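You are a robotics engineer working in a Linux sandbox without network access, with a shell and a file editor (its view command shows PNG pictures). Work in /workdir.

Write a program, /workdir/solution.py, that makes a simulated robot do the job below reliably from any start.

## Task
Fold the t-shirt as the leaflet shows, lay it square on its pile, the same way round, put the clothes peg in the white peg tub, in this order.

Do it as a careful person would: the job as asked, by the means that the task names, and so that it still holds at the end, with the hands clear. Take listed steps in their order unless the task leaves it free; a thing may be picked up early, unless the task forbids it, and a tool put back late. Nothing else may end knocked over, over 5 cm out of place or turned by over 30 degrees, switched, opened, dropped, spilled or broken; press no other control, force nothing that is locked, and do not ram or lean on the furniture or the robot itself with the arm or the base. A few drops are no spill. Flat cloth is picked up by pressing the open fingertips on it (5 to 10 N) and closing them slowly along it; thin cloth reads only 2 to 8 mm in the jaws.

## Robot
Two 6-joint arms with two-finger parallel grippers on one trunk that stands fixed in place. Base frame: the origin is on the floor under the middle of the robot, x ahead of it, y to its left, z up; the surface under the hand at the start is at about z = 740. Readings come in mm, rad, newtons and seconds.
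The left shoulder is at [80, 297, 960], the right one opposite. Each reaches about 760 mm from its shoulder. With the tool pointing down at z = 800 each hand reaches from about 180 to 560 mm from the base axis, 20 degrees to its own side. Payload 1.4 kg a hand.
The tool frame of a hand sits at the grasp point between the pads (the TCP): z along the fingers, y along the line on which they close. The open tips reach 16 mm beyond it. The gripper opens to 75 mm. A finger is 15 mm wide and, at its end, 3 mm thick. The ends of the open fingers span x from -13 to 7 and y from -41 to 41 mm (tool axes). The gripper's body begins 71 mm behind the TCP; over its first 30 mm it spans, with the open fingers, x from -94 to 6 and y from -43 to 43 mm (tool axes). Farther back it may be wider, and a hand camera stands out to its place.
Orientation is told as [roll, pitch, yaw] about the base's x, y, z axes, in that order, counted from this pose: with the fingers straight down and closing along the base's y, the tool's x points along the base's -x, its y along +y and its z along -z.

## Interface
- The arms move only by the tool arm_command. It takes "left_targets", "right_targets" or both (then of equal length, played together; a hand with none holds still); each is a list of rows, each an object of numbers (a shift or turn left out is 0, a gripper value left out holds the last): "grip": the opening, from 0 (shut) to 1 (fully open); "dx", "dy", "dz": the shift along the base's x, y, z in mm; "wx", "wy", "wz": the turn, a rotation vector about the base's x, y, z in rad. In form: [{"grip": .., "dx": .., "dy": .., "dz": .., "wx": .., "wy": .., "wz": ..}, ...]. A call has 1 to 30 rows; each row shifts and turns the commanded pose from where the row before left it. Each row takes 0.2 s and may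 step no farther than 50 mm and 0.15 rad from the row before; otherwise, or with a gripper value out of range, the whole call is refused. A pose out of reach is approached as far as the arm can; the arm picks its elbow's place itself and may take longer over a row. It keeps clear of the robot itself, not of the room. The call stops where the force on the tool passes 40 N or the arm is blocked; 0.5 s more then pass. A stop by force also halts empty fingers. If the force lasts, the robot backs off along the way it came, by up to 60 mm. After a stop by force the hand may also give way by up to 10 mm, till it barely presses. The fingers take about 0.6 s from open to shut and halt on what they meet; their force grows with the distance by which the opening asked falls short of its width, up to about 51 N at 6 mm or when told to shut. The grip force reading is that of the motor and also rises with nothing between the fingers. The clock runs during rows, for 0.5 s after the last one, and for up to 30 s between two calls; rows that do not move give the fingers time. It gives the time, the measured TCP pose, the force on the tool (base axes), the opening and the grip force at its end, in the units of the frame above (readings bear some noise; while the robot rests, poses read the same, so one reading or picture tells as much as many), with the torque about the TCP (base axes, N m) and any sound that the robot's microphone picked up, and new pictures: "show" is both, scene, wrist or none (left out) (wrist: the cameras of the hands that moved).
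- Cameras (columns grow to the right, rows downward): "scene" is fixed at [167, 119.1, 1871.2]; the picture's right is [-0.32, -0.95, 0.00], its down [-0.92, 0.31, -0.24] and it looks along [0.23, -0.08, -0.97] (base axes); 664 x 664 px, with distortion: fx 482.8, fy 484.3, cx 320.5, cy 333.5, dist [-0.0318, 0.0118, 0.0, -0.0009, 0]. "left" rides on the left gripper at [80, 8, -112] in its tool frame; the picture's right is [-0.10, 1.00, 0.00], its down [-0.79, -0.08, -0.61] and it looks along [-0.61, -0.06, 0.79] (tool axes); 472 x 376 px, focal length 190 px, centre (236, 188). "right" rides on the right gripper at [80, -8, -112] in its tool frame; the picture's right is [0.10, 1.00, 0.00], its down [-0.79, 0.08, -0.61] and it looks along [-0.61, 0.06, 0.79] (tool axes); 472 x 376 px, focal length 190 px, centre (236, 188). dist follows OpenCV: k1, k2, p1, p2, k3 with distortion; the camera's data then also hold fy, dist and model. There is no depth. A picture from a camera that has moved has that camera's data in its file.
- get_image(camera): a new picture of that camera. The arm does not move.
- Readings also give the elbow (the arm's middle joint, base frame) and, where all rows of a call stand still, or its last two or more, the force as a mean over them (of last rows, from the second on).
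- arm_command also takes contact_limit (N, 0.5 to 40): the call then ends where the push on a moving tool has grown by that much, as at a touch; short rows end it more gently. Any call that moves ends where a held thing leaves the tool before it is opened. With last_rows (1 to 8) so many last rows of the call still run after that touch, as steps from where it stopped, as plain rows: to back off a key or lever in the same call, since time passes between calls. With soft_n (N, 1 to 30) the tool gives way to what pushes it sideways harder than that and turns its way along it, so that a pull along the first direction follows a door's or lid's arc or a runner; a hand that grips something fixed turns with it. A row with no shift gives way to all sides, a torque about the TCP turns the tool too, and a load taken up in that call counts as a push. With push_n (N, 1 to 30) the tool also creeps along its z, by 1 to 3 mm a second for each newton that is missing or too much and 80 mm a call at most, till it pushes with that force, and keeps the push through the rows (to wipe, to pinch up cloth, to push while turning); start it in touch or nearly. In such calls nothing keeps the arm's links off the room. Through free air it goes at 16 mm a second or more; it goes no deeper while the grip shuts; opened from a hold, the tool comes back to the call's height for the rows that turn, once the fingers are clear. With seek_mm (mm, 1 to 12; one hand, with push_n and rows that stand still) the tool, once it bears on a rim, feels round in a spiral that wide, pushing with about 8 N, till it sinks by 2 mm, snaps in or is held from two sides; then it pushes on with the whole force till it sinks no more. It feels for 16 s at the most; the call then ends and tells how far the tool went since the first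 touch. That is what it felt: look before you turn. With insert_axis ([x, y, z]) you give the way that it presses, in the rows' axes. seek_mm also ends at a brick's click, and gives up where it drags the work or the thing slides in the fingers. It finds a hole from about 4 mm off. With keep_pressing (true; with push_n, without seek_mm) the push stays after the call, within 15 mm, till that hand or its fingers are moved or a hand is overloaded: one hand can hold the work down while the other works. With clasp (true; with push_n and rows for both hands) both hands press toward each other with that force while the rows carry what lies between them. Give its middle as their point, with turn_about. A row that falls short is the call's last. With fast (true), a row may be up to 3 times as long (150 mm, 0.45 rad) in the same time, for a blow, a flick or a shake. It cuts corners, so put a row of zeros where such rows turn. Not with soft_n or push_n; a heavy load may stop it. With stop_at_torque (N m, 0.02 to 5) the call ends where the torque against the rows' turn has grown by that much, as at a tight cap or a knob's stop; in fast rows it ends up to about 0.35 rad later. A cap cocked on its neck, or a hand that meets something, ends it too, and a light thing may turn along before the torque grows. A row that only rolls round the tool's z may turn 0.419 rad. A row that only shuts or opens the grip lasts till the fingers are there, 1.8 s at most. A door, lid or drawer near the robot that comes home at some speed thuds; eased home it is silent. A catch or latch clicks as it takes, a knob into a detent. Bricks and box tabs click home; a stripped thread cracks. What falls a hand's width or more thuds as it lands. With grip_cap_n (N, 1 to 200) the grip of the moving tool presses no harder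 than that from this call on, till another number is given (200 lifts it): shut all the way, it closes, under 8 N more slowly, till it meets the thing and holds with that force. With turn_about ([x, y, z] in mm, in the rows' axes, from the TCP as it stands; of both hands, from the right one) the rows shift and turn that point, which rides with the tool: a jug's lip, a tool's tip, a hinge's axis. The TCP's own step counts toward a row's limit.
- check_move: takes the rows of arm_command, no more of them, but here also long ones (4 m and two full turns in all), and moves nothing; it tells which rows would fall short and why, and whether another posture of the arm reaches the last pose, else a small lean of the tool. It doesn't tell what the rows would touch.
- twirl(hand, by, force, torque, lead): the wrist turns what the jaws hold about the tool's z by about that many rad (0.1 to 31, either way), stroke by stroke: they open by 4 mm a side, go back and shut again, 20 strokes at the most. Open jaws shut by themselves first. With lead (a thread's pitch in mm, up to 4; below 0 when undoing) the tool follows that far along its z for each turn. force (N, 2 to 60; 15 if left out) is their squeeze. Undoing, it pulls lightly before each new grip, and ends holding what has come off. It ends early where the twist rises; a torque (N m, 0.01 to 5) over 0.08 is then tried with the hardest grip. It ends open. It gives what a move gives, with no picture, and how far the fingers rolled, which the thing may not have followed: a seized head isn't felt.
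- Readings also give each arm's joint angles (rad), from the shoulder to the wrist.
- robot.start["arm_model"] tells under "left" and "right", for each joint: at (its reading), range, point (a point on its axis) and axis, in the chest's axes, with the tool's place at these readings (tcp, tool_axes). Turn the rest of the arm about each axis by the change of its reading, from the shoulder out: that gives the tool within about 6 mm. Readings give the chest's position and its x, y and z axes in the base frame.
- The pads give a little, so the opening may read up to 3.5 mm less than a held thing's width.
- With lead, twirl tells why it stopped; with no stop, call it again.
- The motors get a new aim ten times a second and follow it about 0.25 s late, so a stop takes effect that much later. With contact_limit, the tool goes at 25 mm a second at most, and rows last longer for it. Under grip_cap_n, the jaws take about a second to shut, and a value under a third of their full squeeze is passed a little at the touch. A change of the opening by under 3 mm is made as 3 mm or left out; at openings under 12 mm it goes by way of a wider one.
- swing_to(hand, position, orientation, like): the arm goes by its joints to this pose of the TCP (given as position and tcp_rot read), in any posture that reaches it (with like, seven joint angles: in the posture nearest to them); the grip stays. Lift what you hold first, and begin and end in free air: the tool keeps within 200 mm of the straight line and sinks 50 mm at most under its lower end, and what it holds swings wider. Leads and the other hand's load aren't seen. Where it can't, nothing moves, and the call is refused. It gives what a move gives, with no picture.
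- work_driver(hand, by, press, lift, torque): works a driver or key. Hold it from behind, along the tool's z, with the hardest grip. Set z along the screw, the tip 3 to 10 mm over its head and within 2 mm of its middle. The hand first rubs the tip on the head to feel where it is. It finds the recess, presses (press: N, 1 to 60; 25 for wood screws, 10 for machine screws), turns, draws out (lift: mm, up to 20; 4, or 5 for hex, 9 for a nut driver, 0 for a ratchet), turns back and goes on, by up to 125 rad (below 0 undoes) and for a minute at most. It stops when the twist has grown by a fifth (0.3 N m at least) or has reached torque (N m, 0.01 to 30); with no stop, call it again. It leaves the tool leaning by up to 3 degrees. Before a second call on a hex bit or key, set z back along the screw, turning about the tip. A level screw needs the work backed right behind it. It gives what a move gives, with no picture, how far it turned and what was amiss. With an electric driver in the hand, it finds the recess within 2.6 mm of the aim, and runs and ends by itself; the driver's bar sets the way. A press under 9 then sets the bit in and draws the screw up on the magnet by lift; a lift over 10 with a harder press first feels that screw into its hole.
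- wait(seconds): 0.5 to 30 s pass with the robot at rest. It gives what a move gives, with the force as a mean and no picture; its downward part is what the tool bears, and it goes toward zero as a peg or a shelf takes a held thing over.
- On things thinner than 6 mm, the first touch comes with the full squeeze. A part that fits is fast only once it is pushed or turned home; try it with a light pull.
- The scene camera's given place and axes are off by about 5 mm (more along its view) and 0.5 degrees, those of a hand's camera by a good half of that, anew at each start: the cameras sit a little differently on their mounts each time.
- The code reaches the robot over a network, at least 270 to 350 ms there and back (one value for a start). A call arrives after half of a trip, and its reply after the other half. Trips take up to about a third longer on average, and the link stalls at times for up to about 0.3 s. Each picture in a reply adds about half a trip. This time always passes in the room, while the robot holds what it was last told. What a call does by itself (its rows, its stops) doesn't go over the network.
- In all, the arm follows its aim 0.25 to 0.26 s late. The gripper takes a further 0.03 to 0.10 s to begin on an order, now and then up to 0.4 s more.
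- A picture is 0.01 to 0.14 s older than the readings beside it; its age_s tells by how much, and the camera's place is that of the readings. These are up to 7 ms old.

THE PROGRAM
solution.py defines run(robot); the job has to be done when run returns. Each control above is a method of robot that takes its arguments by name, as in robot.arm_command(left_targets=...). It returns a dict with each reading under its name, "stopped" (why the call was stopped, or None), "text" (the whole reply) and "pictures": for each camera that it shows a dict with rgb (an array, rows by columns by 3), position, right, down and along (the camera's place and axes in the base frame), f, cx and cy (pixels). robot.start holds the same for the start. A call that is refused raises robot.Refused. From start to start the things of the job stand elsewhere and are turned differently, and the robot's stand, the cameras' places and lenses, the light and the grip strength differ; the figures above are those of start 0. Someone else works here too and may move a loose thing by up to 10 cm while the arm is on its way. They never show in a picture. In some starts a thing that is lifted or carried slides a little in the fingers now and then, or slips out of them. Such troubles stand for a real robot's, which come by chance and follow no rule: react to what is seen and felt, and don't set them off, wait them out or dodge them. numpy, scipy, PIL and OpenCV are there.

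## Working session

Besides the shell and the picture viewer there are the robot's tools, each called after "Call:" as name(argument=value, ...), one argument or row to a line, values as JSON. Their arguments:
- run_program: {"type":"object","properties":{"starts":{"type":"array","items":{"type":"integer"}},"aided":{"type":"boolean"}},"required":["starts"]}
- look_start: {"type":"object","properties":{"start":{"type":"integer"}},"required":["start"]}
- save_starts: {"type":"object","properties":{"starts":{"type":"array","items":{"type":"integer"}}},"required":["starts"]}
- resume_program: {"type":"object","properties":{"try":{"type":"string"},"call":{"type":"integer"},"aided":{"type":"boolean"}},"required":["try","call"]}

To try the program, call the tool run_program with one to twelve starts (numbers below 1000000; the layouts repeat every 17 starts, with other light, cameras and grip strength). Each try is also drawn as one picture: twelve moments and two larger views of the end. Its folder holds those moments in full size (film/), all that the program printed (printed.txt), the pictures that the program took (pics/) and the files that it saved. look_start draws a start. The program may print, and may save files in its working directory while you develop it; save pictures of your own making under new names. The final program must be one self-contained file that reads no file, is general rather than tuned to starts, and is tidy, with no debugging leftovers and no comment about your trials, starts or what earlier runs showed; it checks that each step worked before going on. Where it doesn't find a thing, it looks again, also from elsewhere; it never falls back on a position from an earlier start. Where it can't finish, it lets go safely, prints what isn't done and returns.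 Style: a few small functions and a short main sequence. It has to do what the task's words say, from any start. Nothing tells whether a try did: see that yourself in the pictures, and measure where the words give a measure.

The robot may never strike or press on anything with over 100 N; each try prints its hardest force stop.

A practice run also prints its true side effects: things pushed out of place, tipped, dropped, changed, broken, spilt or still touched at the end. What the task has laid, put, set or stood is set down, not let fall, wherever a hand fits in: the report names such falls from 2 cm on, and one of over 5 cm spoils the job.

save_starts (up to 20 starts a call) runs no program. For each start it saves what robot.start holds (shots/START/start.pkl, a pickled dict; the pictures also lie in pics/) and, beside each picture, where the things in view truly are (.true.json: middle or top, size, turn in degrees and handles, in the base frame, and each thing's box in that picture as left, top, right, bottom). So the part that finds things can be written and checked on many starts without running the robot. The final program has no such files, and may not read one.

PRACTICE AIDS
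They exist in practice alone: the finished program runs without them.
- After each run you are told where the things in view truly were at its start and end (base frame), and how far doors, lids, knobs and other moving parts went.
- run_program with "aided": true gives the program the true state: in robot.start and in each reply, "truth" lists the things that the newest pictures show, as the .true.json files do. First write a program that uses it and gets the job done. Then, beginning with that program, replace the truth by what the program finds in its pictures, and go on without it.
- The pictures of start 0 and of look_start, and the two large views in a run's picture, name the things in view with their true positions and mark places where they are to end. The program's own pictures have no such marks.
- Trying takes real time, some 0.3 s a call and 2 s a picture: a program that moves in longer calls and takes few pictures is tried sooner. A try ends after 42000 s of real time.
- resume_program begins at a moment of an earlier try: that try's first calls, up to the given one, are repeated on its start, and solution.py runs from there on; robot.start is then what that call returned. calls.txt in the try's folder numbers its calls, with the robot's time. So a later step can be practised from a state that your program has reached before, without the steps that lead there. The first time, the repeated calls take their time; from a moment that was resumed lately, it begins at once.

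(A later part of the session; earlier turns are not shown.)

```bash
cd /workdir; python3 -c "
import pickle,json,glob,numpy as np
for i in range(17):
    d=pickle.load(open(f'shots/{i}/start.pkl','rb'))
    th={}
    for f in glob.glob(f'shots/{i}/pics/*.true.json'):
        for t in json.load(open(f))['things']:
            if 'centre' not in t: 
                if i==1: print(t)
                continue
            th[(t['name'],t['centre'][2] if 'folded' in t['name'] else 0)]=t
    s=d['pictures']['scene']
    I=lambda v:[int(x) for x in v]
    print(i,'cam',I(s['position']),s['f'],end=' ')
    for k in sorted(th):
        t=th[k]
        if 'club' in k[0]: print('shirt',I(t['own_corners'][0]),I(t['own_corners'][1]),I(t['neck']),end='; ')
        elif k[0] in('landing cloth','field tray','leaflet'): print(k[0][:4],I(t['centre'][:2]),end='; ')
        else: print(k[0][:4],I(t['centre']),t.get('yaw'),end='; ')
    print()
"
```

```text
0 cam [167, 119, 1871] 482.8 shirt [174, -152, 742] [174, 212, 743] [658, 30, 742]; clot [428, -221, 748] 5.0; fiel [315, -397]; fold [350, 405, 750] -90.0; fold [339, 411, 771] -88.0; land [547, -381]; leaf [758, 354]; peg  [584, 408, 756] -105.0; 
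{'name': 'white peg tub', 'top': [597.0, 289.0, 744.0], 'size': [116.0, 76.0], 'yaw': -90.0}
{'name': 'white peg tub', 'top': [597.0, 289.0, 744.0], 'size': [116.0, 76.0], 'yaw': -90.0}
{'name': 'white peg tub', 'top': [597.0, 289.0, 744.0], 'size': [116.0, 76.0], 'yaw': -90.0}
1 cam [201, 63, 1844] 583.3 shirt [174, -252, 742] [174, 112, 743] [658, -70, 742]; clot [291, -291, 748] 9.0; fiel [315, -497]; fold [377, 328, 750] -79.0; fold [363, 326, 771] -76.0; 
2 cam [175, 85, 1899] 490.8 shirt [174, -202, 742] [174, 162, 743] [658, -20, 742]; clot [386, -232, 748] 17.0; fiel [315, -447]; fold [331, 365, 750] -102.0; fold [323, 381, 771] -100.0; land [547, -431]; leaf [756, 326]; peg  [566, 408, 756] -66.0; 
3 cam [-195, 1985, 1981] 880.9 shirt [224, -102, 742] [224, 262, 743] [708, 80, 742]; clot [397, -182, 748] -24.0; fiel [365, -347]; fold [384, 486, 750] -95.0; fold [375, 496, 771] -92.0; land [597, -331]; peg  [632, 454, 756] -82.0; 
4 cam [105, -718, 1255] 780.1 shirt [174, -202, 742] [174, 162, 743] [658, -20, 742]; clot [379, -260, 748] 11.0; fiel [315, -447]; fold [377, 387, 750] -86.0; fold [363, 389, 771] -83.0; leaf [764, 305]; peg  [591, 393, 756] -83.0; 
5 cam [240, 157, 1793] 545.7 shirt [174, -152, 742] [174, 212, 743] [658, 30, 742]; clot [405, -200, 748] -17.0; fiel [315, -397]; fold [325, 405, 750] -95.0; fold [316, 416, 771] -93.0; peg  [559, 431, 756] -118.0; 
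6 cam [42, 205, 1801] 541.2 shirt [174, -102, 742] [174, 262, 743] [658, 80, 742]; clot [346, -184, 748] 1.0; fiel [315, -347]; fold [319, 494, 750] -90.0; fold [309, 500, 771] -88.0; land [547, -331]; peg  [533, 503, 756] -107.0; 
7 cam [50, 727, 1361] 715.0 shirt [174, -302, 742] [174, 62, 743] [658, -120, 742]; clot [346, -375, 748] -15.0; fiel [315, -547]; fold [383, 301, 750] -91.0; fold [374, 308, 771] -89.0; land [547, -531]; 
8 cam [71, 43, 1806] 730.0 shirt [174, -252, 742] [174, 112, 743] [658, -70, 742]; clot [333, -308, 748] 8.0; fiel [315, -497]; fold [392, 342, 750] -91.0; fold [383, 349, 771] -88.0; land [547, -481]; peg  [597, 306, 756] -83.0; 
9 cam [187, 87, 1836] 665.9 shirt [174, -252, 742] [174, 112, 743] [658, -70, 742]; clot [323, -333, 748] -2.0; fiel [315, -497]; fold [383, 336, 750] -87.0; fold [369, 339, 771] -84.0; peg  [588, 283, 756] -96.0; 
10 cam [99, 388, 1782] 482.7 shirt [174, -152, 742] [174, 212, 743] [658, 30, 742]; clot [322, -224, 748] 3.0; fiel [315, -397]; fold [333, 398, 750] -88.0; fold [319, 402, 771] -86.0; land [547, -381]; peg  [562, 449, 756] -59.0; 
11 cam [251, 101, 1804] 557.4 shirt [174, -202, 742] [174, 162, 743] [658, -20, 742]; clot [399, -231, 748] -13.0; fiel [315, -447]; fold [388, 393, 750] -91.0; fold [378, 400, 771] -88.0; land [547, -431]; peg  [587, 365, 756] -90.0; 
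12 cam [63, 56, 1808] 518.8 shirt [174, -302, 742] [174, 62, 743] [658, -120, 742]; clot [305, -345, 748] 8.0; fiel [315, -547]; fold [373, 295, 750] -84.0; fold [360, 295, 771] -82.0; land [547, -531]; 
13 cam [125, 219, 1821] 512.7 shirt [174, -152, 742] [174, 212, 743] [658, 30, 742]; clot [290, -190, 748] -1.0; fiel [315, -397]; fold [387, 449, 750] -94.0; fold [378, 459, 771] -92.0; peg  [593, 421, 756] -88.0; 
14 cam [-107, 133, 2108] 880.9 shirt [174, -102, 742] [174, 262, 743] [658, 80, 742]; clot [327, -169, 748] 9.0; fiel [315, -347]; fold [347, 455, 750] -84.0; fold [333, 454, 771] -81.0; land [547, -331]; peg  [560, 517, 756] -87.0; 
15 cam [170, 220, 1844] 484.9 shirt [174, -152, 742] [174, 212, 743] [658, 30, 742]; clot [316, -231, 748] -27.0; fiel [315, -397]; fold [325, 390, 750] -99.0; fold [316, 404, 771] -97.0; 
16 cam [87, 210, 1765] 660.7 shirt [174, -252, 742] [174, 112, 743] [658, -70, 742]; clot [341, -282, 748] 16.0; fiel [315, -497]; fold [373, 336, 750] -85.0; fold [359, 338, 771] -83.0; leaf [772, 256]; peg  [587, 331, 756] -78.0; 
```

Call:
look_start(
  start=4,
)

```text
t: 0.0
left_position: [339.2, 201.3, 950.5]
left_tcp_rot: [-0.017, -0.002, -0.007]
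left_contact_force: [-0.6, 0.4, -1.4]
left_ft_torque: [0.01, -0.05, 0.02]
left_gripper_width: 74.9
left_gripper_force: 0.0
left_joint angles: [0.29, 0.251, 0.0, 1.66, 1.225, 1.555, 0.283]
left_elbow: [142.1, 276.0, 1216.2]
right_position: [256.7, -83.6, 989.4]
right_tcp_rot: [0.012, 0.007, 0.016]
right_contact_force: [-0.6, -1.2, -0.4]
right_ft_torque: [0.01, -0.02, 0.0]
right_gripper_width: 74.9
right_gripper_force: 0.1
right_joint angles: [0.726, 0.197, 0.0, 1.573, 1.37, 1.557, 0.712]
right_elbow: [114.1, -251.9, 1219.0]
chest position: [-0.0, 0.2, 959.9]
chest axes: [[1.0, 0.0, 0.0], [0.0, 1.0, 0.0], [0.0, 0.0, 1.0]]
pictures: runs/002_start4/pics/000_scene.png, runs/002_start4/pics/000_right.png, runs/002_start4/pics/000_left.png
```

```bash
cd /workdir; ls -R runs | head -20; python3 -c "
import cv2,numpy as np
a=cv2.imread('shots/4/pics/000_scene.png')[0:320,100:420]
b=cv2.imread('shots/7/pics/000_scene.png')[30:350,344:664]
c=cv2.imread('shots/3/pics/000_scene.png')[120:440,280:600]
cv2.imwrite('v/a.png',cv2.resize(np.clip((np.hstack([a,b,c])/255.)**0.6*255,0,255).astype('u1'),None,fx=2,fy=2,interpolation=cv2.INTER_CUBIC))
"
```

```text
runs:
002_start4

runs/002_start4:
pics

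runs/002_start4/pics:
000_left.json
000_left.png
000_right.json
000_right.png
000_scene.json
000_scene.png
```

View /workdir/v/a.png

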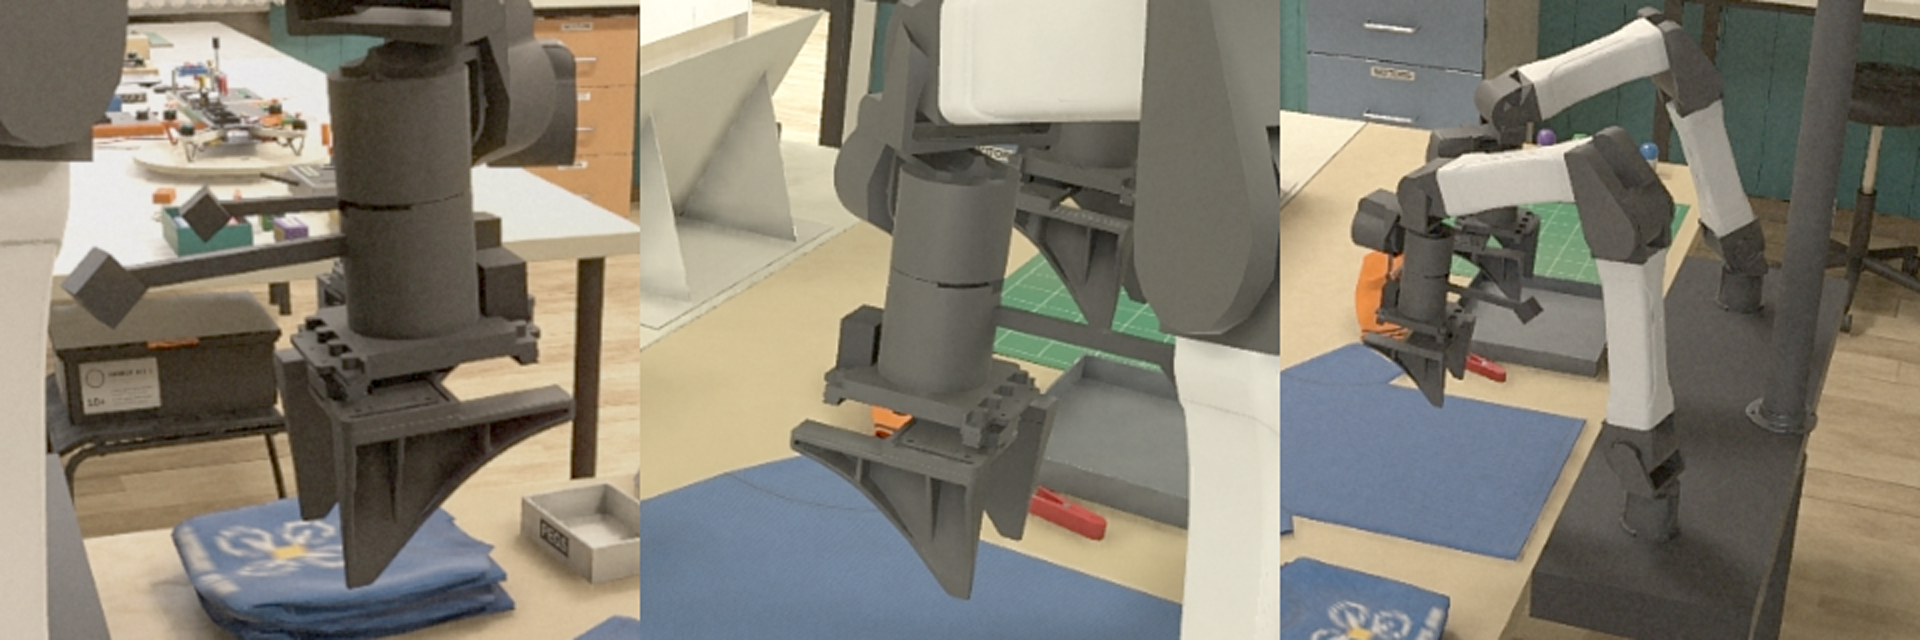

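View /workdir/runs/002_start4/pics/000_scene.png

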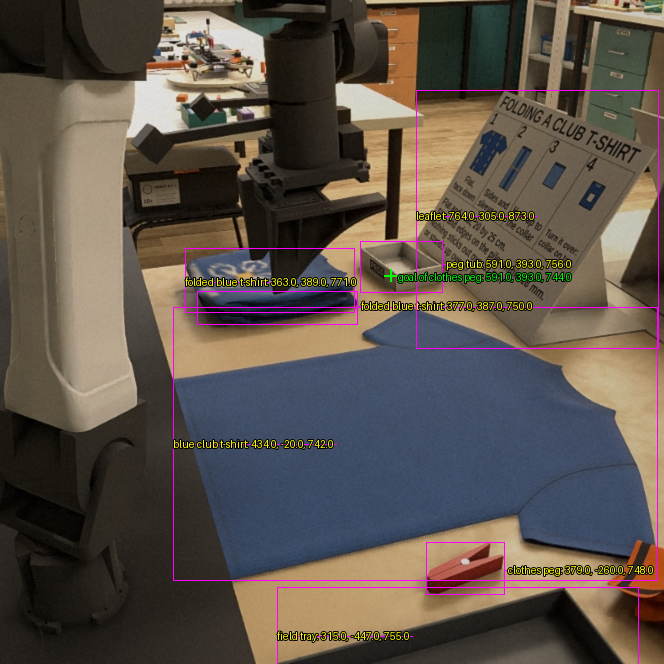

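```bash
cd /workdir; mkdir -p dev; cat > dev/util.py <<'E'
import pickle,json,glob,numpy as np,cv2
from scipy.spatial.transform import Rotation as Rot
np.set_printoptions(precision=1,suppress=True,linewidth=160)
def start(i): return pickle.load(open(f'/workdir/shots/{i}/start.pkl','rb'))
def loadpic(path):
    p=json.load(open(path[:-4]+'.json'))
    for k in ('position','right','down','along'): p[k]=np.array(p[k],float)
    p['rgb']=cv2.imread(path)[:,:,::-1].copy()
    return p
def K(p): return np.array([[p['f'],0,p['cx']],[0,p.get('fy',p['f']),p['cy']],[0,0,1.]])
def Rm(p): return np.array([p['right'],p['down'],p['along']],float)
def ray(p,uv):
    uv=np.asarray(uv,float).reshape(-1,1,2)
    n=cv2.undistortPoints(uv,K(p),np.array(p.get('dist',np.zeros(5)),float)).reshape(-1,2)
    return np.c_[n,np.ones(len(n))]@Rm(p)
def onplane(p,uv,z):
    d=ray(p,uv); o=np.array(p['position'])
    return o+d*((z-o[2])/d[:,2])[:,None]
def proj(p,X):
    c=(np.asarray(X,float)-p['position'])@Rm(p).T
    z=np.where(c[...,2]>1,c[...,2],np.nan)
    x,y=c[...,0]/z,c[...,1]/z
    k1,k2,p1,p2,k3=p.get('dist',np.zeros(5))
    r2=x*x+y*y; g=1+r2*(k1+r2*(k2+r2*k3))
    xd=x*g+2*p1*x*y+p2*(r2+2*x*x); yd=y*g+p1*(r2+2*y*y)+2*p2*x*y
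    return np.stack([p['f']*xd+p['cx'],p.get('fy',p['f'])*yd+p['cy']],-1)
def ortho(p,z=742,x=(100,800),y=(-500,650),s=1.0,grid=True):
    xs=np.arange(x[1],x[0],-1/s); ys=np.arange(y[1],y[0],-1/s)
    X,Y=np.meshgrid(xs,ys,indexing='ij')
    uv=np.nan_to_num(proj(p,np.stack([X,Y,X*0+z],-1)),nan=-10).astype('f4')
    im=cv2.remap(p['rgb'][:,:,::-1].copy(),uv[...,0],uv[...,1],cv2.INTER_CUBIC)
    if grid:
        ov=im.copy()
        for gx in range(int(np.ceil(x[0]/50))*50,int(x[1]),50):
            r=int((x[1]-gx)*s); cv2.line(ov,(0,r),(im.shape[1],r),(255,255,255),1)
            if gx%100==0: cv2.putText(im,str(gx),(0,r),0,.4,(0,255,255),1);cv2.putText(ov,str(gx),(0,r),0,.4,(0,255,255),1)
        for gy in range(int(np.ceil(y[0]/50))*50,int(y[1]),50):
            c=int((y[1]-gy)*s); cv2.line(ov,(c,0),(c,im.shape[0]),(255,255,255),1)
            if gy%100==0: cv2.putText(im,str(gy),(c,12),0,.4,(0,255,255),1);cv2.putText(ov,str(gy),(c,12),0,.4,(0,255,255),1)
        im=cv2.addWeighted(im,.8,ov,.2,0)
    return im
def tri(obs):
    A=np.zeros((3,3));b=np.zeros(3)
    for p,uv in obs:
        d=ray(p,uv)[0];d/=np.linalg.norm(d);M=np.eye(3)-np.outer(d,d);A+=M;b+=M@p['position']
    return np.linalg.solve(A,b)
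E
cd dev; python3 -c "
from util import *
S=lambda i:start(i)['pictures']['scene']
print('front left',tri([(S(3),(406,409)),(S(10),(279,535)),(S(15),(226,498)),(S(9),(76,558)),(S(8),(8,540))]))
print('front right',tri([(S(0),(567,370)),(S(2),(563,372)),(S(10),(587,279))]))
print('back left',tri([(S(0),(204,631)),(S(10),(377,648)),(S(15),(279,617)),(S(6),(183,656))]))
print(onplane(S(3),[(406,409)],850))
for z in (800,850,870): print(z,onplane(S(8),[(8,540),(500,550)],z)[:,0],onplane(S(4),[(175,385),(260,660)],z)[:,0],onplane(S(7),[(460,655),(590,430)],z)[:,0])
p=S(3);print(proj(p,[[140,420,z] for z in (740,760,780,800,820,850)]))
"

```

```text
front left [163.5 433.5 862.9]
front right [ 147.3 -465.   815.5]
back left [-73.3 430.4 869.6]
[[180.1 420.3 850. ]]
800 [163.9 166.1] [185. 184.] [157.5 159.6]
850 [159.4 161.4] [176.2 175.4] [148.  149.9]
870 [157.5 159.5] [172.7 171.9] [144.2 146. ]
[[420.6 452.4]
 [421.2 445.3]
 [421.7 438.2]
 [422.2 431. ]
 [422.7 423.7]
 [423.6 412.6]]
```

```bash
cd /workdir/dev; python3 -c "
from util import *
S=lambda i:start(i)['pictures']['scene']
ims=[ortho(S(i),742,s=0.55) for i in (0,3,4,7,8,10,14,15,16)]
cv2.imwrite('../v/a.png',np.vstack([np.hstack(ims[i:i+3]) for i in (0,3,6)]))
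"

```

```text
(no output)
```

View /workdir/v/a.png

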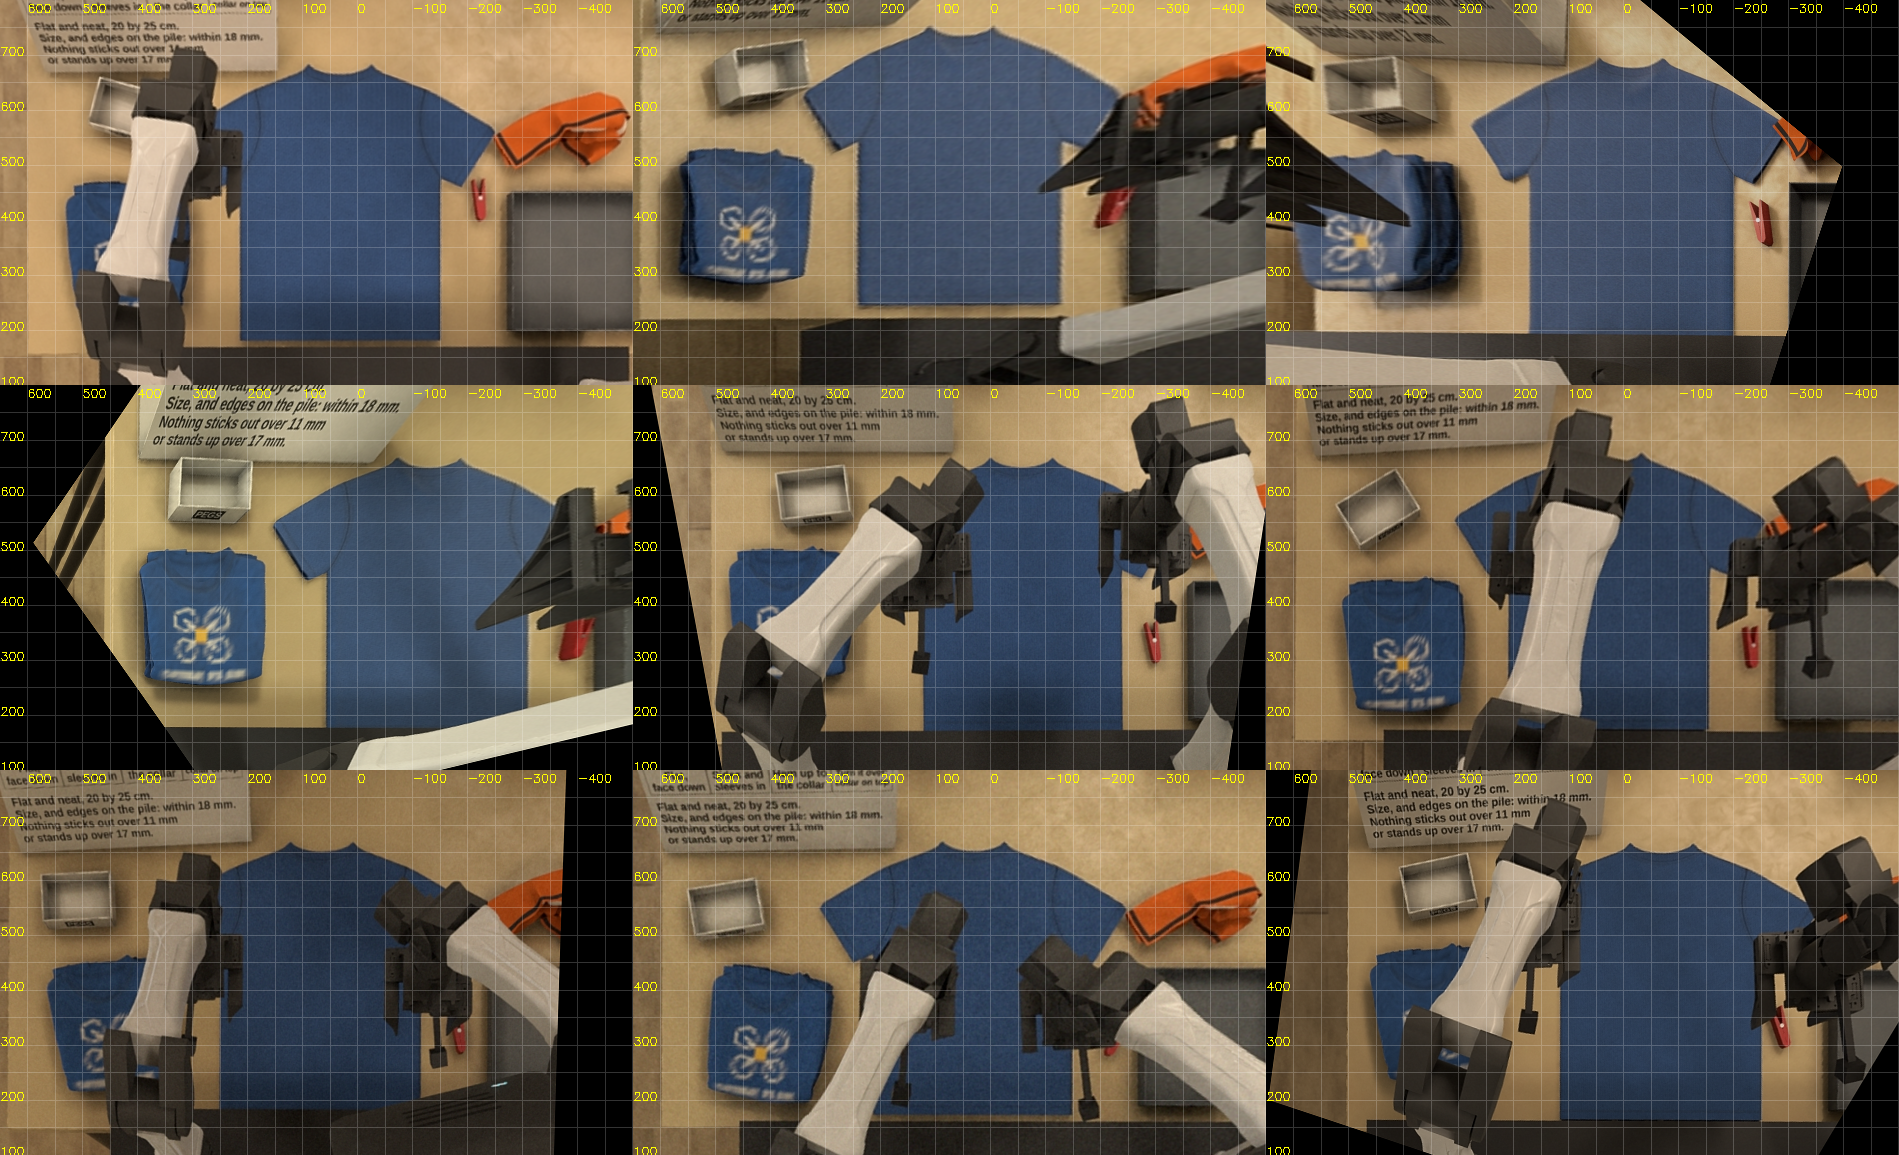

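```bash
cd /workdir/dev; cat >> util.py <<'E'
def truth(i):
    th={}
    for f in sorted(glob.glob(f'/workdir/shots/{i}/pics/*.true.json')):
        for t in json.load(open(f))['things']:
            n=t['name']
            if 'folded' in n: n='pile' if t['centre'][2]>760 else 'pile0'
            th[n]=t
    return th
E
python3 -c "
from util import *
ims=[]
s=.6
for i in (1,2,5,8,9,12):
  for c in ('left','right'):
    im=ortho(start(i)['pictures'][c],742,s=s,x=(100,750),y=(-450,350) if c=='right' else (-250,550),grid=False)
    t=truth(i)['blue club t-shirt']
    for q in t['own_corners']+[t['neck']]:
        cv2.circle(im,(int(((350 if c=='right' else 550)-q[1])*s),int((750-q[0])*s)),3,(0,0,255),-1)
    ims.append(im)
cv2.imwrite('../v/a.png',np.vstack([np.hstack(ims[i:i+4]) for i in (0,4,8)]))
"

```

```text
(no output)
```

View /workdir/v/a.png

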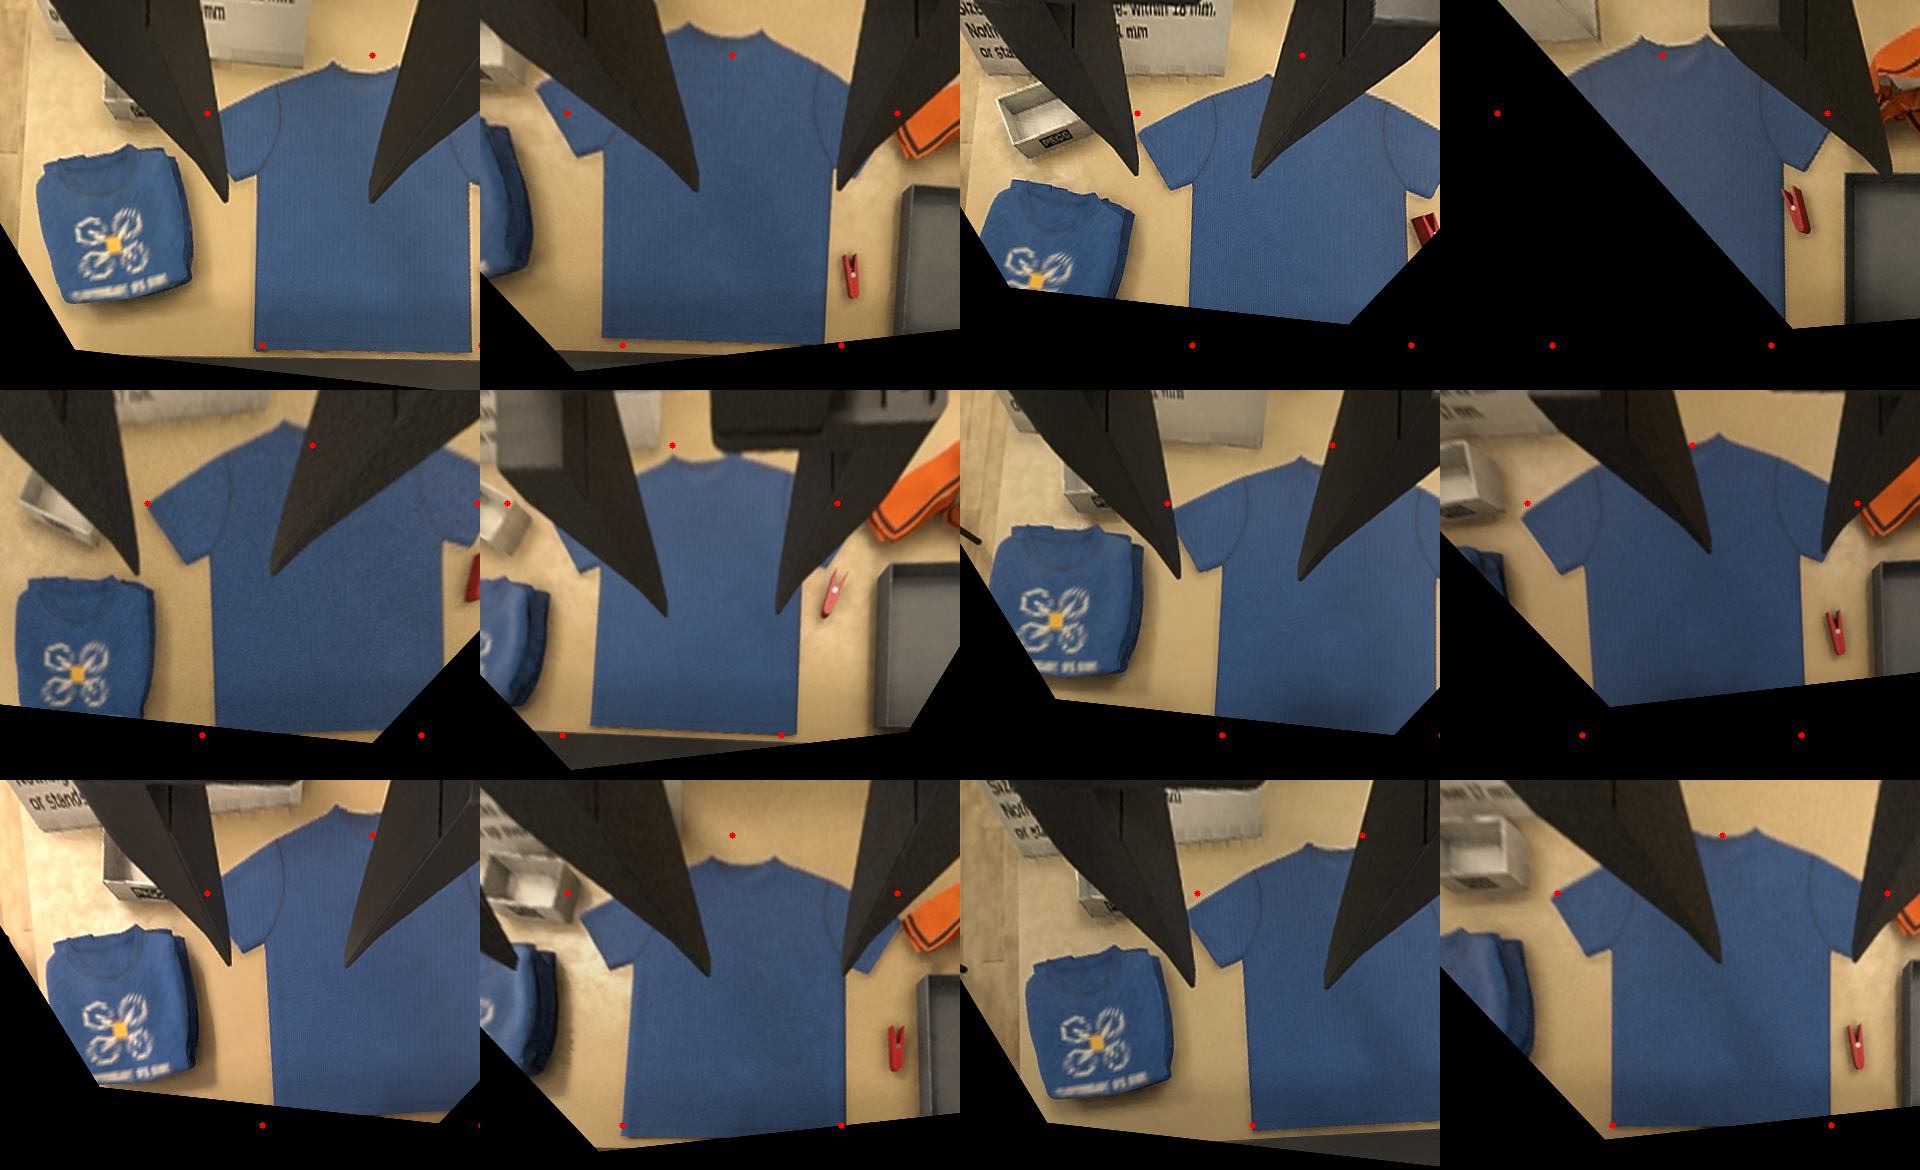

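```bash
cd /workdir/dev; cat > kin.py <<'E'
from util import *
from scipy.optimize import least_squares
J=[0,1,3,4,5,6]
R0=np.diag([-1.,1,-1])
class Kin:
    def __init__(s,m):
        s.at=np.array(m['at'])[J]; s.rng=np.array(m['range'])[J]
        s.pt=np.array(m['point'])[J]+[0,0,960]; s.ax=np.array(m['axis'])[J]; s.ax/=np.linalg.norm(s.ax,axis=1)[:,None]
        s.tcp=np.array(m['tcp'])+[0,0,960]; s.R=Rot.from_matrix(np.array(m['tool_axes']).T).as_matrix()
    def fk(s,q,full=False):
        R=np.eye(3);t=np.zeros(3);P=[];A=[]
        Rs=Rot.from_rotvec(s.ax*(np.asarray(q)-s.at)[:,None]).as_matrix()
        for i in range(6):
            P.append(R@s.pt[i]+t);A.append(R@s.ax[i])
            t=t+R@(s.pt[i]-Rs[i]@s.pt[i]);R=R@Rs[i]
        if full: return R@s.tcp+t,R@s.R,np.array(P),np.array(A)
        return R@s.tcp+t,R@s.R
    def ik(s,p,R,q0=None):
        def f(q):
            a,b=s.fk(q);return np.r_[a-p,200*Rot.from_matrix(b@R.T).as_rotvec()]
        best=None
        az=np.arctan2(p[1]-s.pt[0][1],p[0]-s.pt[0][0])*s.ax[0][2]
        for q in ([q0] if q0 is not None else [])+[np.array([az,.6,1.5,.8,1.57,0])]:
            r=least_squares(f,np.clip(q,s.rng[:,0]+1e-3,s.rng[:,1]-1e-3),bounds=s.rng.T,max_nfev=40)
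            if best is None or r.cost<best.cost: best=r
            if r.cost<.5: break
        return best.x,np.sqrt(2*best.cost)
def ori(yaw=0,tilt=0,roll=0):
    "yaw about z; tilt: fingers lean away from the camera side; roll about the hand's heading"
    return Rot.from_euler('ZYX',[yaw,-tilt,roll],degrees=True).as_matrix()@R0
if __name__=='__main__':
    m=start(0)['arm_model'];L=Kin(m['left']);Rr=Kin(m['right'])
    for i in (3,7):
        d=start(i);print(L.fk(np.array(d['left_joint angles'])[J])[0],d['left_position'],Rr.fk(np.array(d['right_joint angles'])[J])[0],d['right_position'])
    for yaw,tilt in((0,0),(0,30),(-45,30),(-90,0),(-90,30),(90,0),(0,-30)):
        print('left yaw',yaw,'tilt',tilt,' cols y=600..-400')
        for x in range(700,150,-75):
            print(x,''.join('#' if L.ik(np.array([x,y,756.]),ori(yaw,tilt))[1]<2 else '.' for y in range(600,-450,-50)))
E
time python3 kin.py
```

```text
[330.  219.8 949.3] [329.6, 219.8, 949.3] [321.1 -83.3 950.8] [321.3, -83.2, 951.0]
[263.5  68.2 970.3] [263.7, 67.9, 971.0] [ 304.8 -249.3  995.6] [305.0, -249.2, 995.9]
left yaw 0 tilt 0  cols y=600..-400
700 .....................
625 .....................
550 .....###.............
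475 .###########.........
400 ##############.......
325 ###############......
250 ################.....
175 #################....
left yaw 0 tilt 30  cols y=600..-400
700 .....................
625 ..#########..........
550 ##############.......
475 ###############......
400 ################.....
325 #################....
250 #################....
175 #####...#########....
left yaw -45 tilt 30  cols y=600..-400
700 .....................
625 ....#######..........
550 .#############.......
475 ################.....
400 #################....
325 ##################...
250 ##################...
175 ..####...#########...
left yaw -90 tilt 0  cols y=600..-400
700 .....................
625 .....................
550 .#########...........
475 .###########.........
400 ..############.......
325 ...############......
250 ....############.....
175 ....############.....
left yaw -90 tilt 30  cols y=600..-400
700 .....................
625 .....................
550 ....#########........
475 ...############......
400 ....#############....
325 .....#############...
250 ......############...
175 ......#############..
left yaw 90 tilt 0  cols y=600..-400
700 .....................
625 .....................
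550 ...#########.........
475 .###########.........
400 ###########..........
325 ##########...........
250 #########............
175 #########............
left yaw 0 tilt -30  cols y=600..-400
700 .....................
625 .....................
550 .....................
475 .....................
400 ...#######...........
325 #############........
250 ###############......
175 ################.....
real	0m13.321s
user	0m13.253s
sys	0m0.054s
```

```bash
cd /workdir; cat > dev/lib0.py <<'E'
import numpy as np, cv2, time
from scipy.spatial.transform import Rotation as Rot
np.set_printoptions(precision=1,suppress=True,linewidth=160)
R0=np.diag([-1.,1,-1])
H=('left','right')
def ori(yaw=0,tilt=0,roll=0):
    return Rot.from_euler('ZYX',[yaw,-tilt,roll],degrees=True).as_matrix()@R0
class Bot:
    def __init__(s,robot):
        s.r=robot; s.last=robot.start; s.t0=time.time()
        s.cmd={h:s.pose(h) for h in H}
        s.grip={h:1.0 for h in H}
    def pose(s,h):
        return np.array(s.last[h+'_position']),Rot.from_euler('xyz',s.last[h+'_tcp_rot']).as_matrix()@R0
    def tip(s,h):
        p,R=s.pose(h); return p+16*R[:,2]
    def log(s,tag,hands=H):
        for h in hands:
            p,R=s.pose(h)
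            print(f"{tag:10s} t={s.last['t']:.1f} {h[0]} tip",s.tip(h),'err',p-s.cmd[h][0],np.degrees(Rot.from_matrix(R@s.cmd[h][1].T).as_rotvec()),'F',s.last[h+'_contact_force'],'w',s.last[h+'_gripper_width'],s.last[h+'_gripper_force'],s.last['stopped'] or '')
    def path(s,tag,step=40,turn=.12,show=None,**kw):
        ways={h:kw.pop(h) for h in H if h in kw}
        rows={h:[] for h in ways}
        for k in range(len(next(iter(ways.values())))):
            seg={}
            for h,w in ways.items():
                tip,R,*g=w[k]; p0,Rp=s.cmd[h]
                R=Rp if R is None else R
                p=p0 if tip is None else np.array(tip,float)-16*R[:,2]
                seg[h]=(p-p0,Rot.from_matrix(R@Rp.T).as_rotvec(),g[0] if g else s.grip[h]); s.cmd[h]=(p,R)
            n=max(1,*[int(np.ceil(max(np.linalg.norm(d)/step,np.linalg.norm(w)/turn))) for d,w,_ in seg.values()])
            for h,(d,w,g) in seg.items():
                for i in range(n):
                    rows[h].append(dict(zip(('dx','dy','dz','wx','wy','wz','grip'),map(float,[*d/n,*w/n,s.grip[h]+(g-s.grip[h])*(i+1)/n]))))
                s.grip[h]=g
        N=len(next(iter(rows.values())))
        for i in range(0,N,30):
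            a=dict(kw)
            if show and i+30>=N: a['show']=show
            s.last=s.r.arm_command(**{h+'_targets':rows[h][i:i+30] for h in rows},**a)
            if s.last['stopped']: break
        s.log(tag,ways)
        if s.last['stopped']:
            print(s.last['text'].split('t:')[0])
            for h in ways: s.cmd[h]=s.pose(h)
        return s.last
    def close(s,tag,hands,to=0.,n=12,**kw):
        return s.path(tag,**{h:[(None,None,s.grip[h]+(to-s.grip[h])*(i+1)/n) for i in range(n)]+[(None,None)]*2 for h in hands},**kw)
    def park(s,show='scene'):
        s.path('up',**{h:[(s.tip(h)*[1,1,0]+[0,0,max(900,s.tip(h)[2])],None)] for h in H})
        return s.path('park',left=[([200,520,1000],ori(45))],right=[([200,-520,1000],ori(-45))],show=show)
E
cat > dev/e1.py <<'E'
def run(robot):
    b=Bot(robot)
    sh=[t for t in robot.start['truth'] if 'club' in t['name']][0]
    cy=sh['neck'][1]; x0=sh['own_corners'][0][0]
    b.park()
    R=ori(0,15)
    P=np.array([x0+250,cy+165,742.])
    b.path('over',left=[(P+[0,0,150],R),(P+[0,0,30],R)],show='both')
    b.path('down',left=[(P+[0,0,5],R)],step=10)
    b.path('push',left=[(None,None)]*5,push_n=7,show='both')
    print(b.last['text'])
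    b.close('close',['left'],push_n=7,show='both')
    b.path('lift',left=[(P+[0,-10,45],R)],step=15,show='both')
    b.path('arc',left=[(P+[0,-65,70],R),(P+[0,-110,45],R),(P+[0,-130,15],R)],step=15,show='both')
    b.close('open',['left'],to=.6,n=4)
    b.path('up',left=[(P+[0,-130,150],R)],show='both')
    b.park()
E
cat dev/lib0.py dev/e1.py > solution.py
```

```text
(no output)
```

Call:
run_program(
  starts=[1],
  aided=true,
)

```text
start 1: the program ran to its end; ended at 34 s after 12 calls; force stops 0; side effects: none; picture: runs/003_start1/film.png
truly, at the start (base frame, mm): blue club t-shirt middle [434.0, -70.0, 742.0], its own corners (two of the hem, then the upper outer ends) [[174.0, -252.0, 742.0], [174.0, 112.0, 743.0], [561.0, 205.0, 743.0], [561.0, -345.0, 743.0]], the middle of its top edge [658.0, -70.0, 742.0], 100% lying open; clothes peg middle [291.0, -291.0, 748.0], turned 9.0 degrees; white peg tub top [597.0, 289.0, 744.0], turned -90.0 degrees; folded blue t-shirt middle [363.0, 326.0, 771.0], turned -76.0 degrees; folded blue t-shirt middle [377.0, 328.0, 750.0], turned -79.0 degrees; field tray middle [315.0, -497.0, 755.0], turned -90.0 degrees
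truly, at the end (base frame, mm): blue club t-shirt middle [433.0, -71.0, 745.0], its own corners (two of the hem, then the upper outer ends) [[182.0, -227.0, 742.0], [250.0, 122.0, 742.0], [457.0, 109.0, 741.0], [555.0, -319.0, 741.0]], the middle of its top edge [653.0, -46.0, 742.0], 82% lying open; clothes peg middle [291.0, -291.0, 748.0], turned 9.0 degrees; white peg tub top [597.0, 289.0, 744.0], turned -90.0 degrees; field tray middle [315.0, -497.0, 755.0], turned -90.0 degrees; folded blue t-shirt middle [363.0, 326.0, 771.0], turned -76.0 degrees; folded blue t-shirt middle [377.0, 328.0, 750.0], turned -79.0 degrees; landing cloth middle [547.0, -481.0, 769.0], its own corners [[525.0, -463.0, 767.0], [570.0, -583.0, 745.0], [479.0, -380.0, 766.0], [564.0, -422.0, 740.0]], 16% lying open
0.2, -0.6, 0.1] w 74.9 0.0 
park       t=4.2 l tip [ 198.2  516.6 1000.1] err [-1.6 -3.4  0.1] [-0.   0.6  0.8] F [-1.8, -4.1, -4.0] w 74.9 0.2 
park       t=4.2 r tip [ 198.1 -515.8  998.5] err [-1.7  4.2 -1.5] [-0.1  0.9 -0.9] F [-2.6, 4.7, -3.8] w 74.9 0.0 
over       t=8.5 l tip [416.4  97.8 778.5] err [-7.1  2.8  6.6] [ 0.3  1.9 -0.4] F [1.0, 0.2, 2.5] w 74.9 0.2 
down       t=10.4 l tip [426.9  92.3 758.1] err [ 2.8 -2.5 11. ] [-0.8 -0.1 -0.4] F [0.8, 0.7, 1.9] w 74.9 0.0 
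push       t=12.3 l tip [429.   92.  742.1] err [ 4.9 -2.8 -5. ] [-0.8 -0.1 -0.3] F [-2.3, 1.2, 2.1] w 74.9 0.0 
t: 12.3
left_position: [424.8, 92.2, 757.5]
left_tcp_rot: [-0.014, -0.264, -0.002]
left_contact_force: [-2.3, 1.2, 2.1]
left_mean force: [-0.77, 0.31, 2.68]
left_ft_torque: [0.01, 0.12, 0.0]
left_gripper_width: 74.9
left_gripper_force: 0.0
left_joint angles: [0.513, 0.747, 0.0, 1.712, 0.445, 1.688, 0.497]
left_elbow: [233.9, 201.7, 1154.0]
right_position: [198.8, -517.3, 1015.3]
right_tcp_rot: [-0.011, 0.005, -0.792]
right_contact_force: [-2.6, 5.5, -3.8]
right_mean force: [-2.38, 5.45, -3.69]
right_ft_torque: [-0.05, 0.09, -0.08]
right_gripper_width: 74.9
right_gripper_force: 0.1
right_joint angles: [-0.965, 0.12, 0.0, 1.557, 1.468, 1.581, -0.173]
right_elbow: [89.1, -343.0, 1221.9]
left joints allow a turn about the tool's z of: [2.618, -1.571]
chest position: [0.1, -0.0, 960.0]
chest axes: [[1.0, 0.0, 0.0], [0.0, 1.0, 0.0], [0.0, 0.0, 1.0]]
close      t=18.7 l tip [443.9  81.6 739.9] err [ 19.2 -12.6  -7.4] [-3.  -2.5 -0.3] F [-6.1, 1.9, 8.8] w 3.2 53.8 
lift       t=20.6 l tip [430.8  88.3 742.9] err [  6.9   3.4 -44.1] [-0.4  0.6 -0. ] F [-0.7, 1.4, -2.5] w 3.2 53.8 
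arc        t=24.3 l tip [441.2 -32.7 744.4] err [ 16.8   2.6 -12.7] [-0.9 -1.2 -0.5] F [-7.1, 8.1, 6.2] w 3.2 53.5 
open       t=26.9 l tip [442.3 -39.7 745.5] err [ 17.7  -4.2 -11.7] [-1.9 -1.9 -0.3] F [-2.0, 3.8, 5.6] w 45.4 0.0 
up         t=28.6 l tip [440.3 -36.6 845.2] err [ 16.1  -1.4 -46.9] [-0.7 -0.6 -0.2] F [0.7, 0.5, -1.5] w 45.4 0.1 
up         t=30.1 l tip [455.4 -46.1 885.8] err [ 14.2  -8.7 -14.5] [-2.9 -3.1  0. ] F [-9.1, 7.6, -1.1] w 45.4 0.0 
up         t=30.1 r tip [ 199.2 -518.6 1000.4] err [0.1 0.  0.2] [-0.4  0.4 -0.4] F [-0.7, 2.3, -1.5] w 74.9 0.1 
park       t=34.1 l tip [211.6 522.6 965.7] err [ 11.4   2.3 -34.3] [ 1.1 -0.6  1.3] F [-3.1, -2.9, -3.2] w 45.4 0.0 
park       t=34.1 r tip [ 199.1 -518.8 1000.5] err [-0.8  1.3  0.5] [-0.4  0.4 -0.4] F [-1.0, 2.9, -2.0] w 74.9 0.0
```

View /workdir/runs/003_start1/film.png

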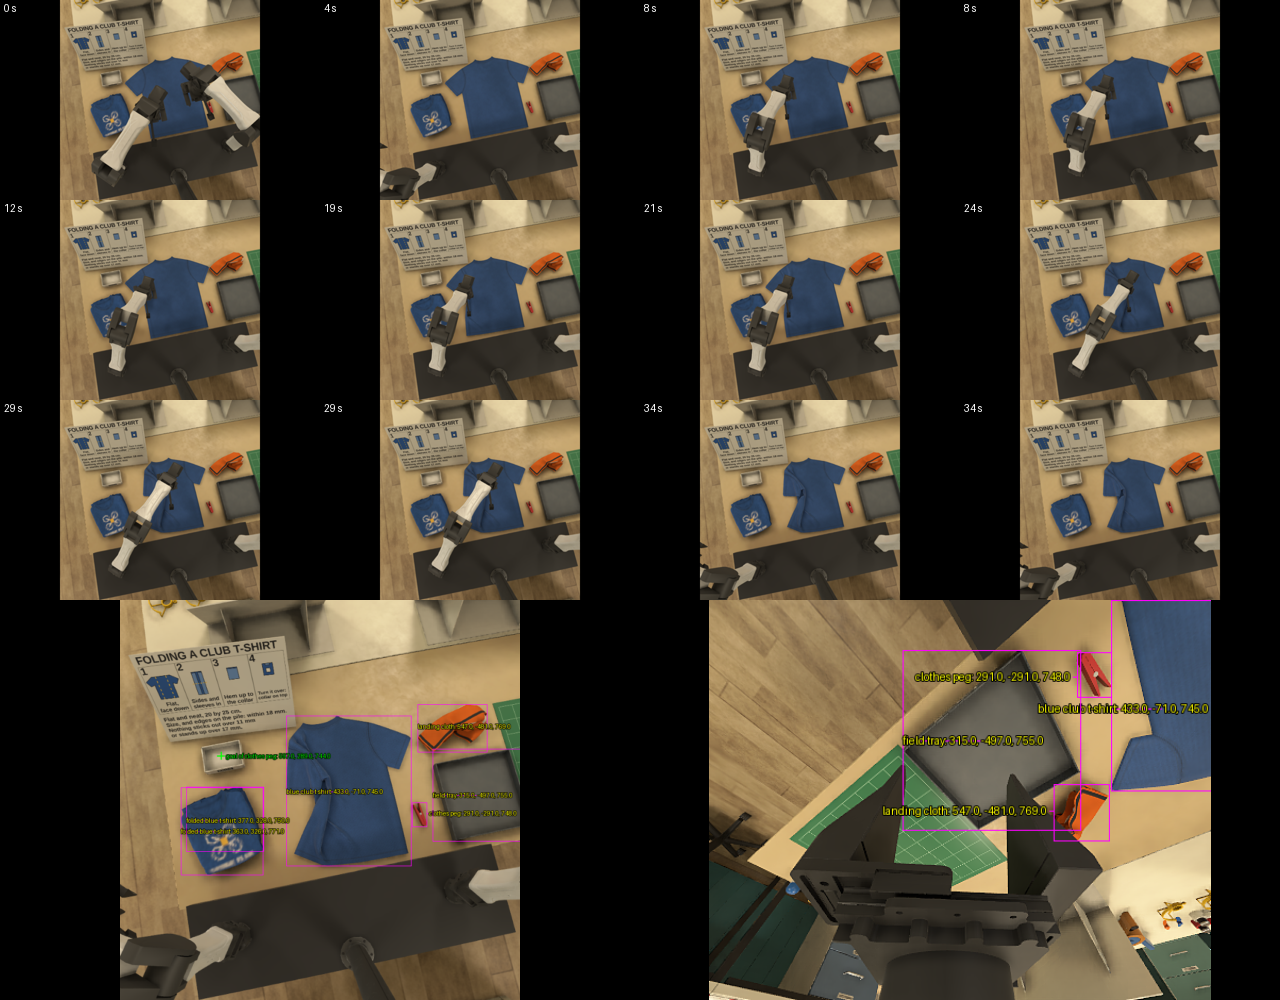

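```bash
cd /workdir/runs/003_start1; ls -la --time-style=full-iso . pics film | cut -c24- | head -70; cat calls.txt | cut -c1-200
```

```text
t   4096 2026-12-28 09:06:49.566529998 +0000 .
t   4096 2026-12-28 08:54:51.138499695 +0000 ..
t    252 1970-01-01 00:00:00.000000000 +0000 calls.txt
t   4096 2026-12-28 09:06:49.554529997 +0000 film
t 970127 1970-01-01 00:00:00.000000000 +0000 film.png
t   4096 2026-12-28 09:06:29.429377918 +0000 pics
t   2688 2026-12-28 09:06:29.450529149 +0000 printed.txt
t   3444 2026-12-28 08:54:51.145094357 +0000 solution.py



t   4096 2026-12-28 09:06:49.554529997 +0000 .
t   4096 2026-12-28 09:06:49.566529998 +0000 ..
t 203928 1970-01-01 00:00:00.000000000 +0000 00_0s.png
t 194506 1970-01-01 00:00:00.000000000 +0000 01_4s.png
t 194336 1970-01-01 00:00:00.000000000 +0000 02_8s.png
t 194336 1970-01-01 00:00:00.000000000 +0000 03_8s.png
t 194457 1970-01-01 00:00:00.000000000 +0000 04_12s.png
t 194473 1970-01-01 00:00:00.000000000 +0000 05_19s.png
t 194485 1970-01-01 00:00:00.000000000 +0000 06_21s.png
t 197798 1970-01-01 00:00:00.000000000 +0000 07_24s.png
t 198602 1970-01-01 00:00:00.000000000 +0000 08_29s.png
t 198602 1970-01-01 00:00:00.000000000 +0000 09_29s.png
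t 194078 1970-01-01 00:00:00.000000000 +0000 10_34s.png
t 194096 1970-01-01 00:00:00.000000000 +0000 11_34s.png



t   4096 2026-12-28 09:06:29.429377918 +0000 .
t   4096 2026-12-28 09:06:49.566529998 +0000 ..
t    195 1970-01-01 00:00:00.000000000 +0000 000_left.json
t 253338 1970-01-01 00:00:00.000000000 +0000 000_left.png
t    196 1970-01-01 00:00:00.000000000 +0000 000_right.json
t 259006 1970-01-01 00:00:00.000000000 +0000 000_right.png
t    272 1970-01-01 00:00:00.000000000 +0000 000_scene.json
t 655284 1970-01-01 00:00:00.000000000 +0000 000_scene.png
t    272 1970-01-01 00:00:00.000000000 +0000 002_scene.json
t 644378 1970-01-01 00:00:00.000000000 +0000 002_scene.png
t    196 1970-01-01 00:00:00.000000000 +0000 003_left.json
t 238107 1970-01-01 00:00:00.000000000 +0000 003_left.png
t    272 1970-01-01 00:00:00.000000000 +0000 003_scene.json
t 641913 1970-01-01 00:00:00.000000000 +0000 003_scene.png
t    196 1970-01-01 00:00:00.000000000 +0000 005_left.json
t 237918 1970-01-01 00:00:00.000000000 +0000 005_left.png
t    272 1970-01-01 00:00:00.000000000 +0000 005_scene.json
t 642360 1970-01-01 00:00:00.000000000 +0000 005_scene.png
t    195 1970-01-01 00:00:00.000000000 +0000 006_left.json
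t 243396 1970-01-01 00:00:00.000000000 +0000 006_left.png
t    272 1970-01-01 00:00:00.000000000 +0000 006_scene.json
t 642320 1970-01-01 00:00:00.000000000 +0000 006_scene.png
t    192 1970-01-01 00:00:00.000000000 +0000 007_left.json
t 239505 1970-01-01 00:00:00.000000000 +0000 007_left.png
t    272 1970-01-01 00:00:00.000000000 +0000 007_scene.json
t 642778 1970-01-01 00:00:00.000000000 +0000 007_scene.png
t    196 1970-01-01 00:00:00.000000000 +0000 008_left.json
t 240511 1970-01-01 00:00:00.000000000 +0000 008_left.png
t    272 1970-01-01 00:00:00.000000000 +0000 008_scene.json
t 646936 1970-01-01 00:00:00.000000000 +0000 008_scene.png
t    194 1970-01-01 00:00:00.000000000 +0000 010_left.json
t 254801 1970-01-01 00:00:00.000000000 +0000 010_left.png
t    272 1970-01-01 00:00:00.000000000 +0000 010_scene.json
t 648071 1970-01-01 00:00:00.000000000 +0000 010_scene.png
t    272 1970-01-01 00:00:00.000000000 +0000 012_scene.json
t 643127 1970-01-01 00:00:00.000000000 +0000 012_scene.png
1 0.9 s arm_command
2 4.2 s arm_command
3 8.5 s arm_command
4 10.4 s arm_command
5 12.3 s arm_command
6 18.7 s arm_command
7 20.6 s arm_command
8 24.3 s arm_command
9 26.9 s arm_command
10 28.6 s arm_command
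11 30.1 s arm_command
12 34.1 s arm_command
```

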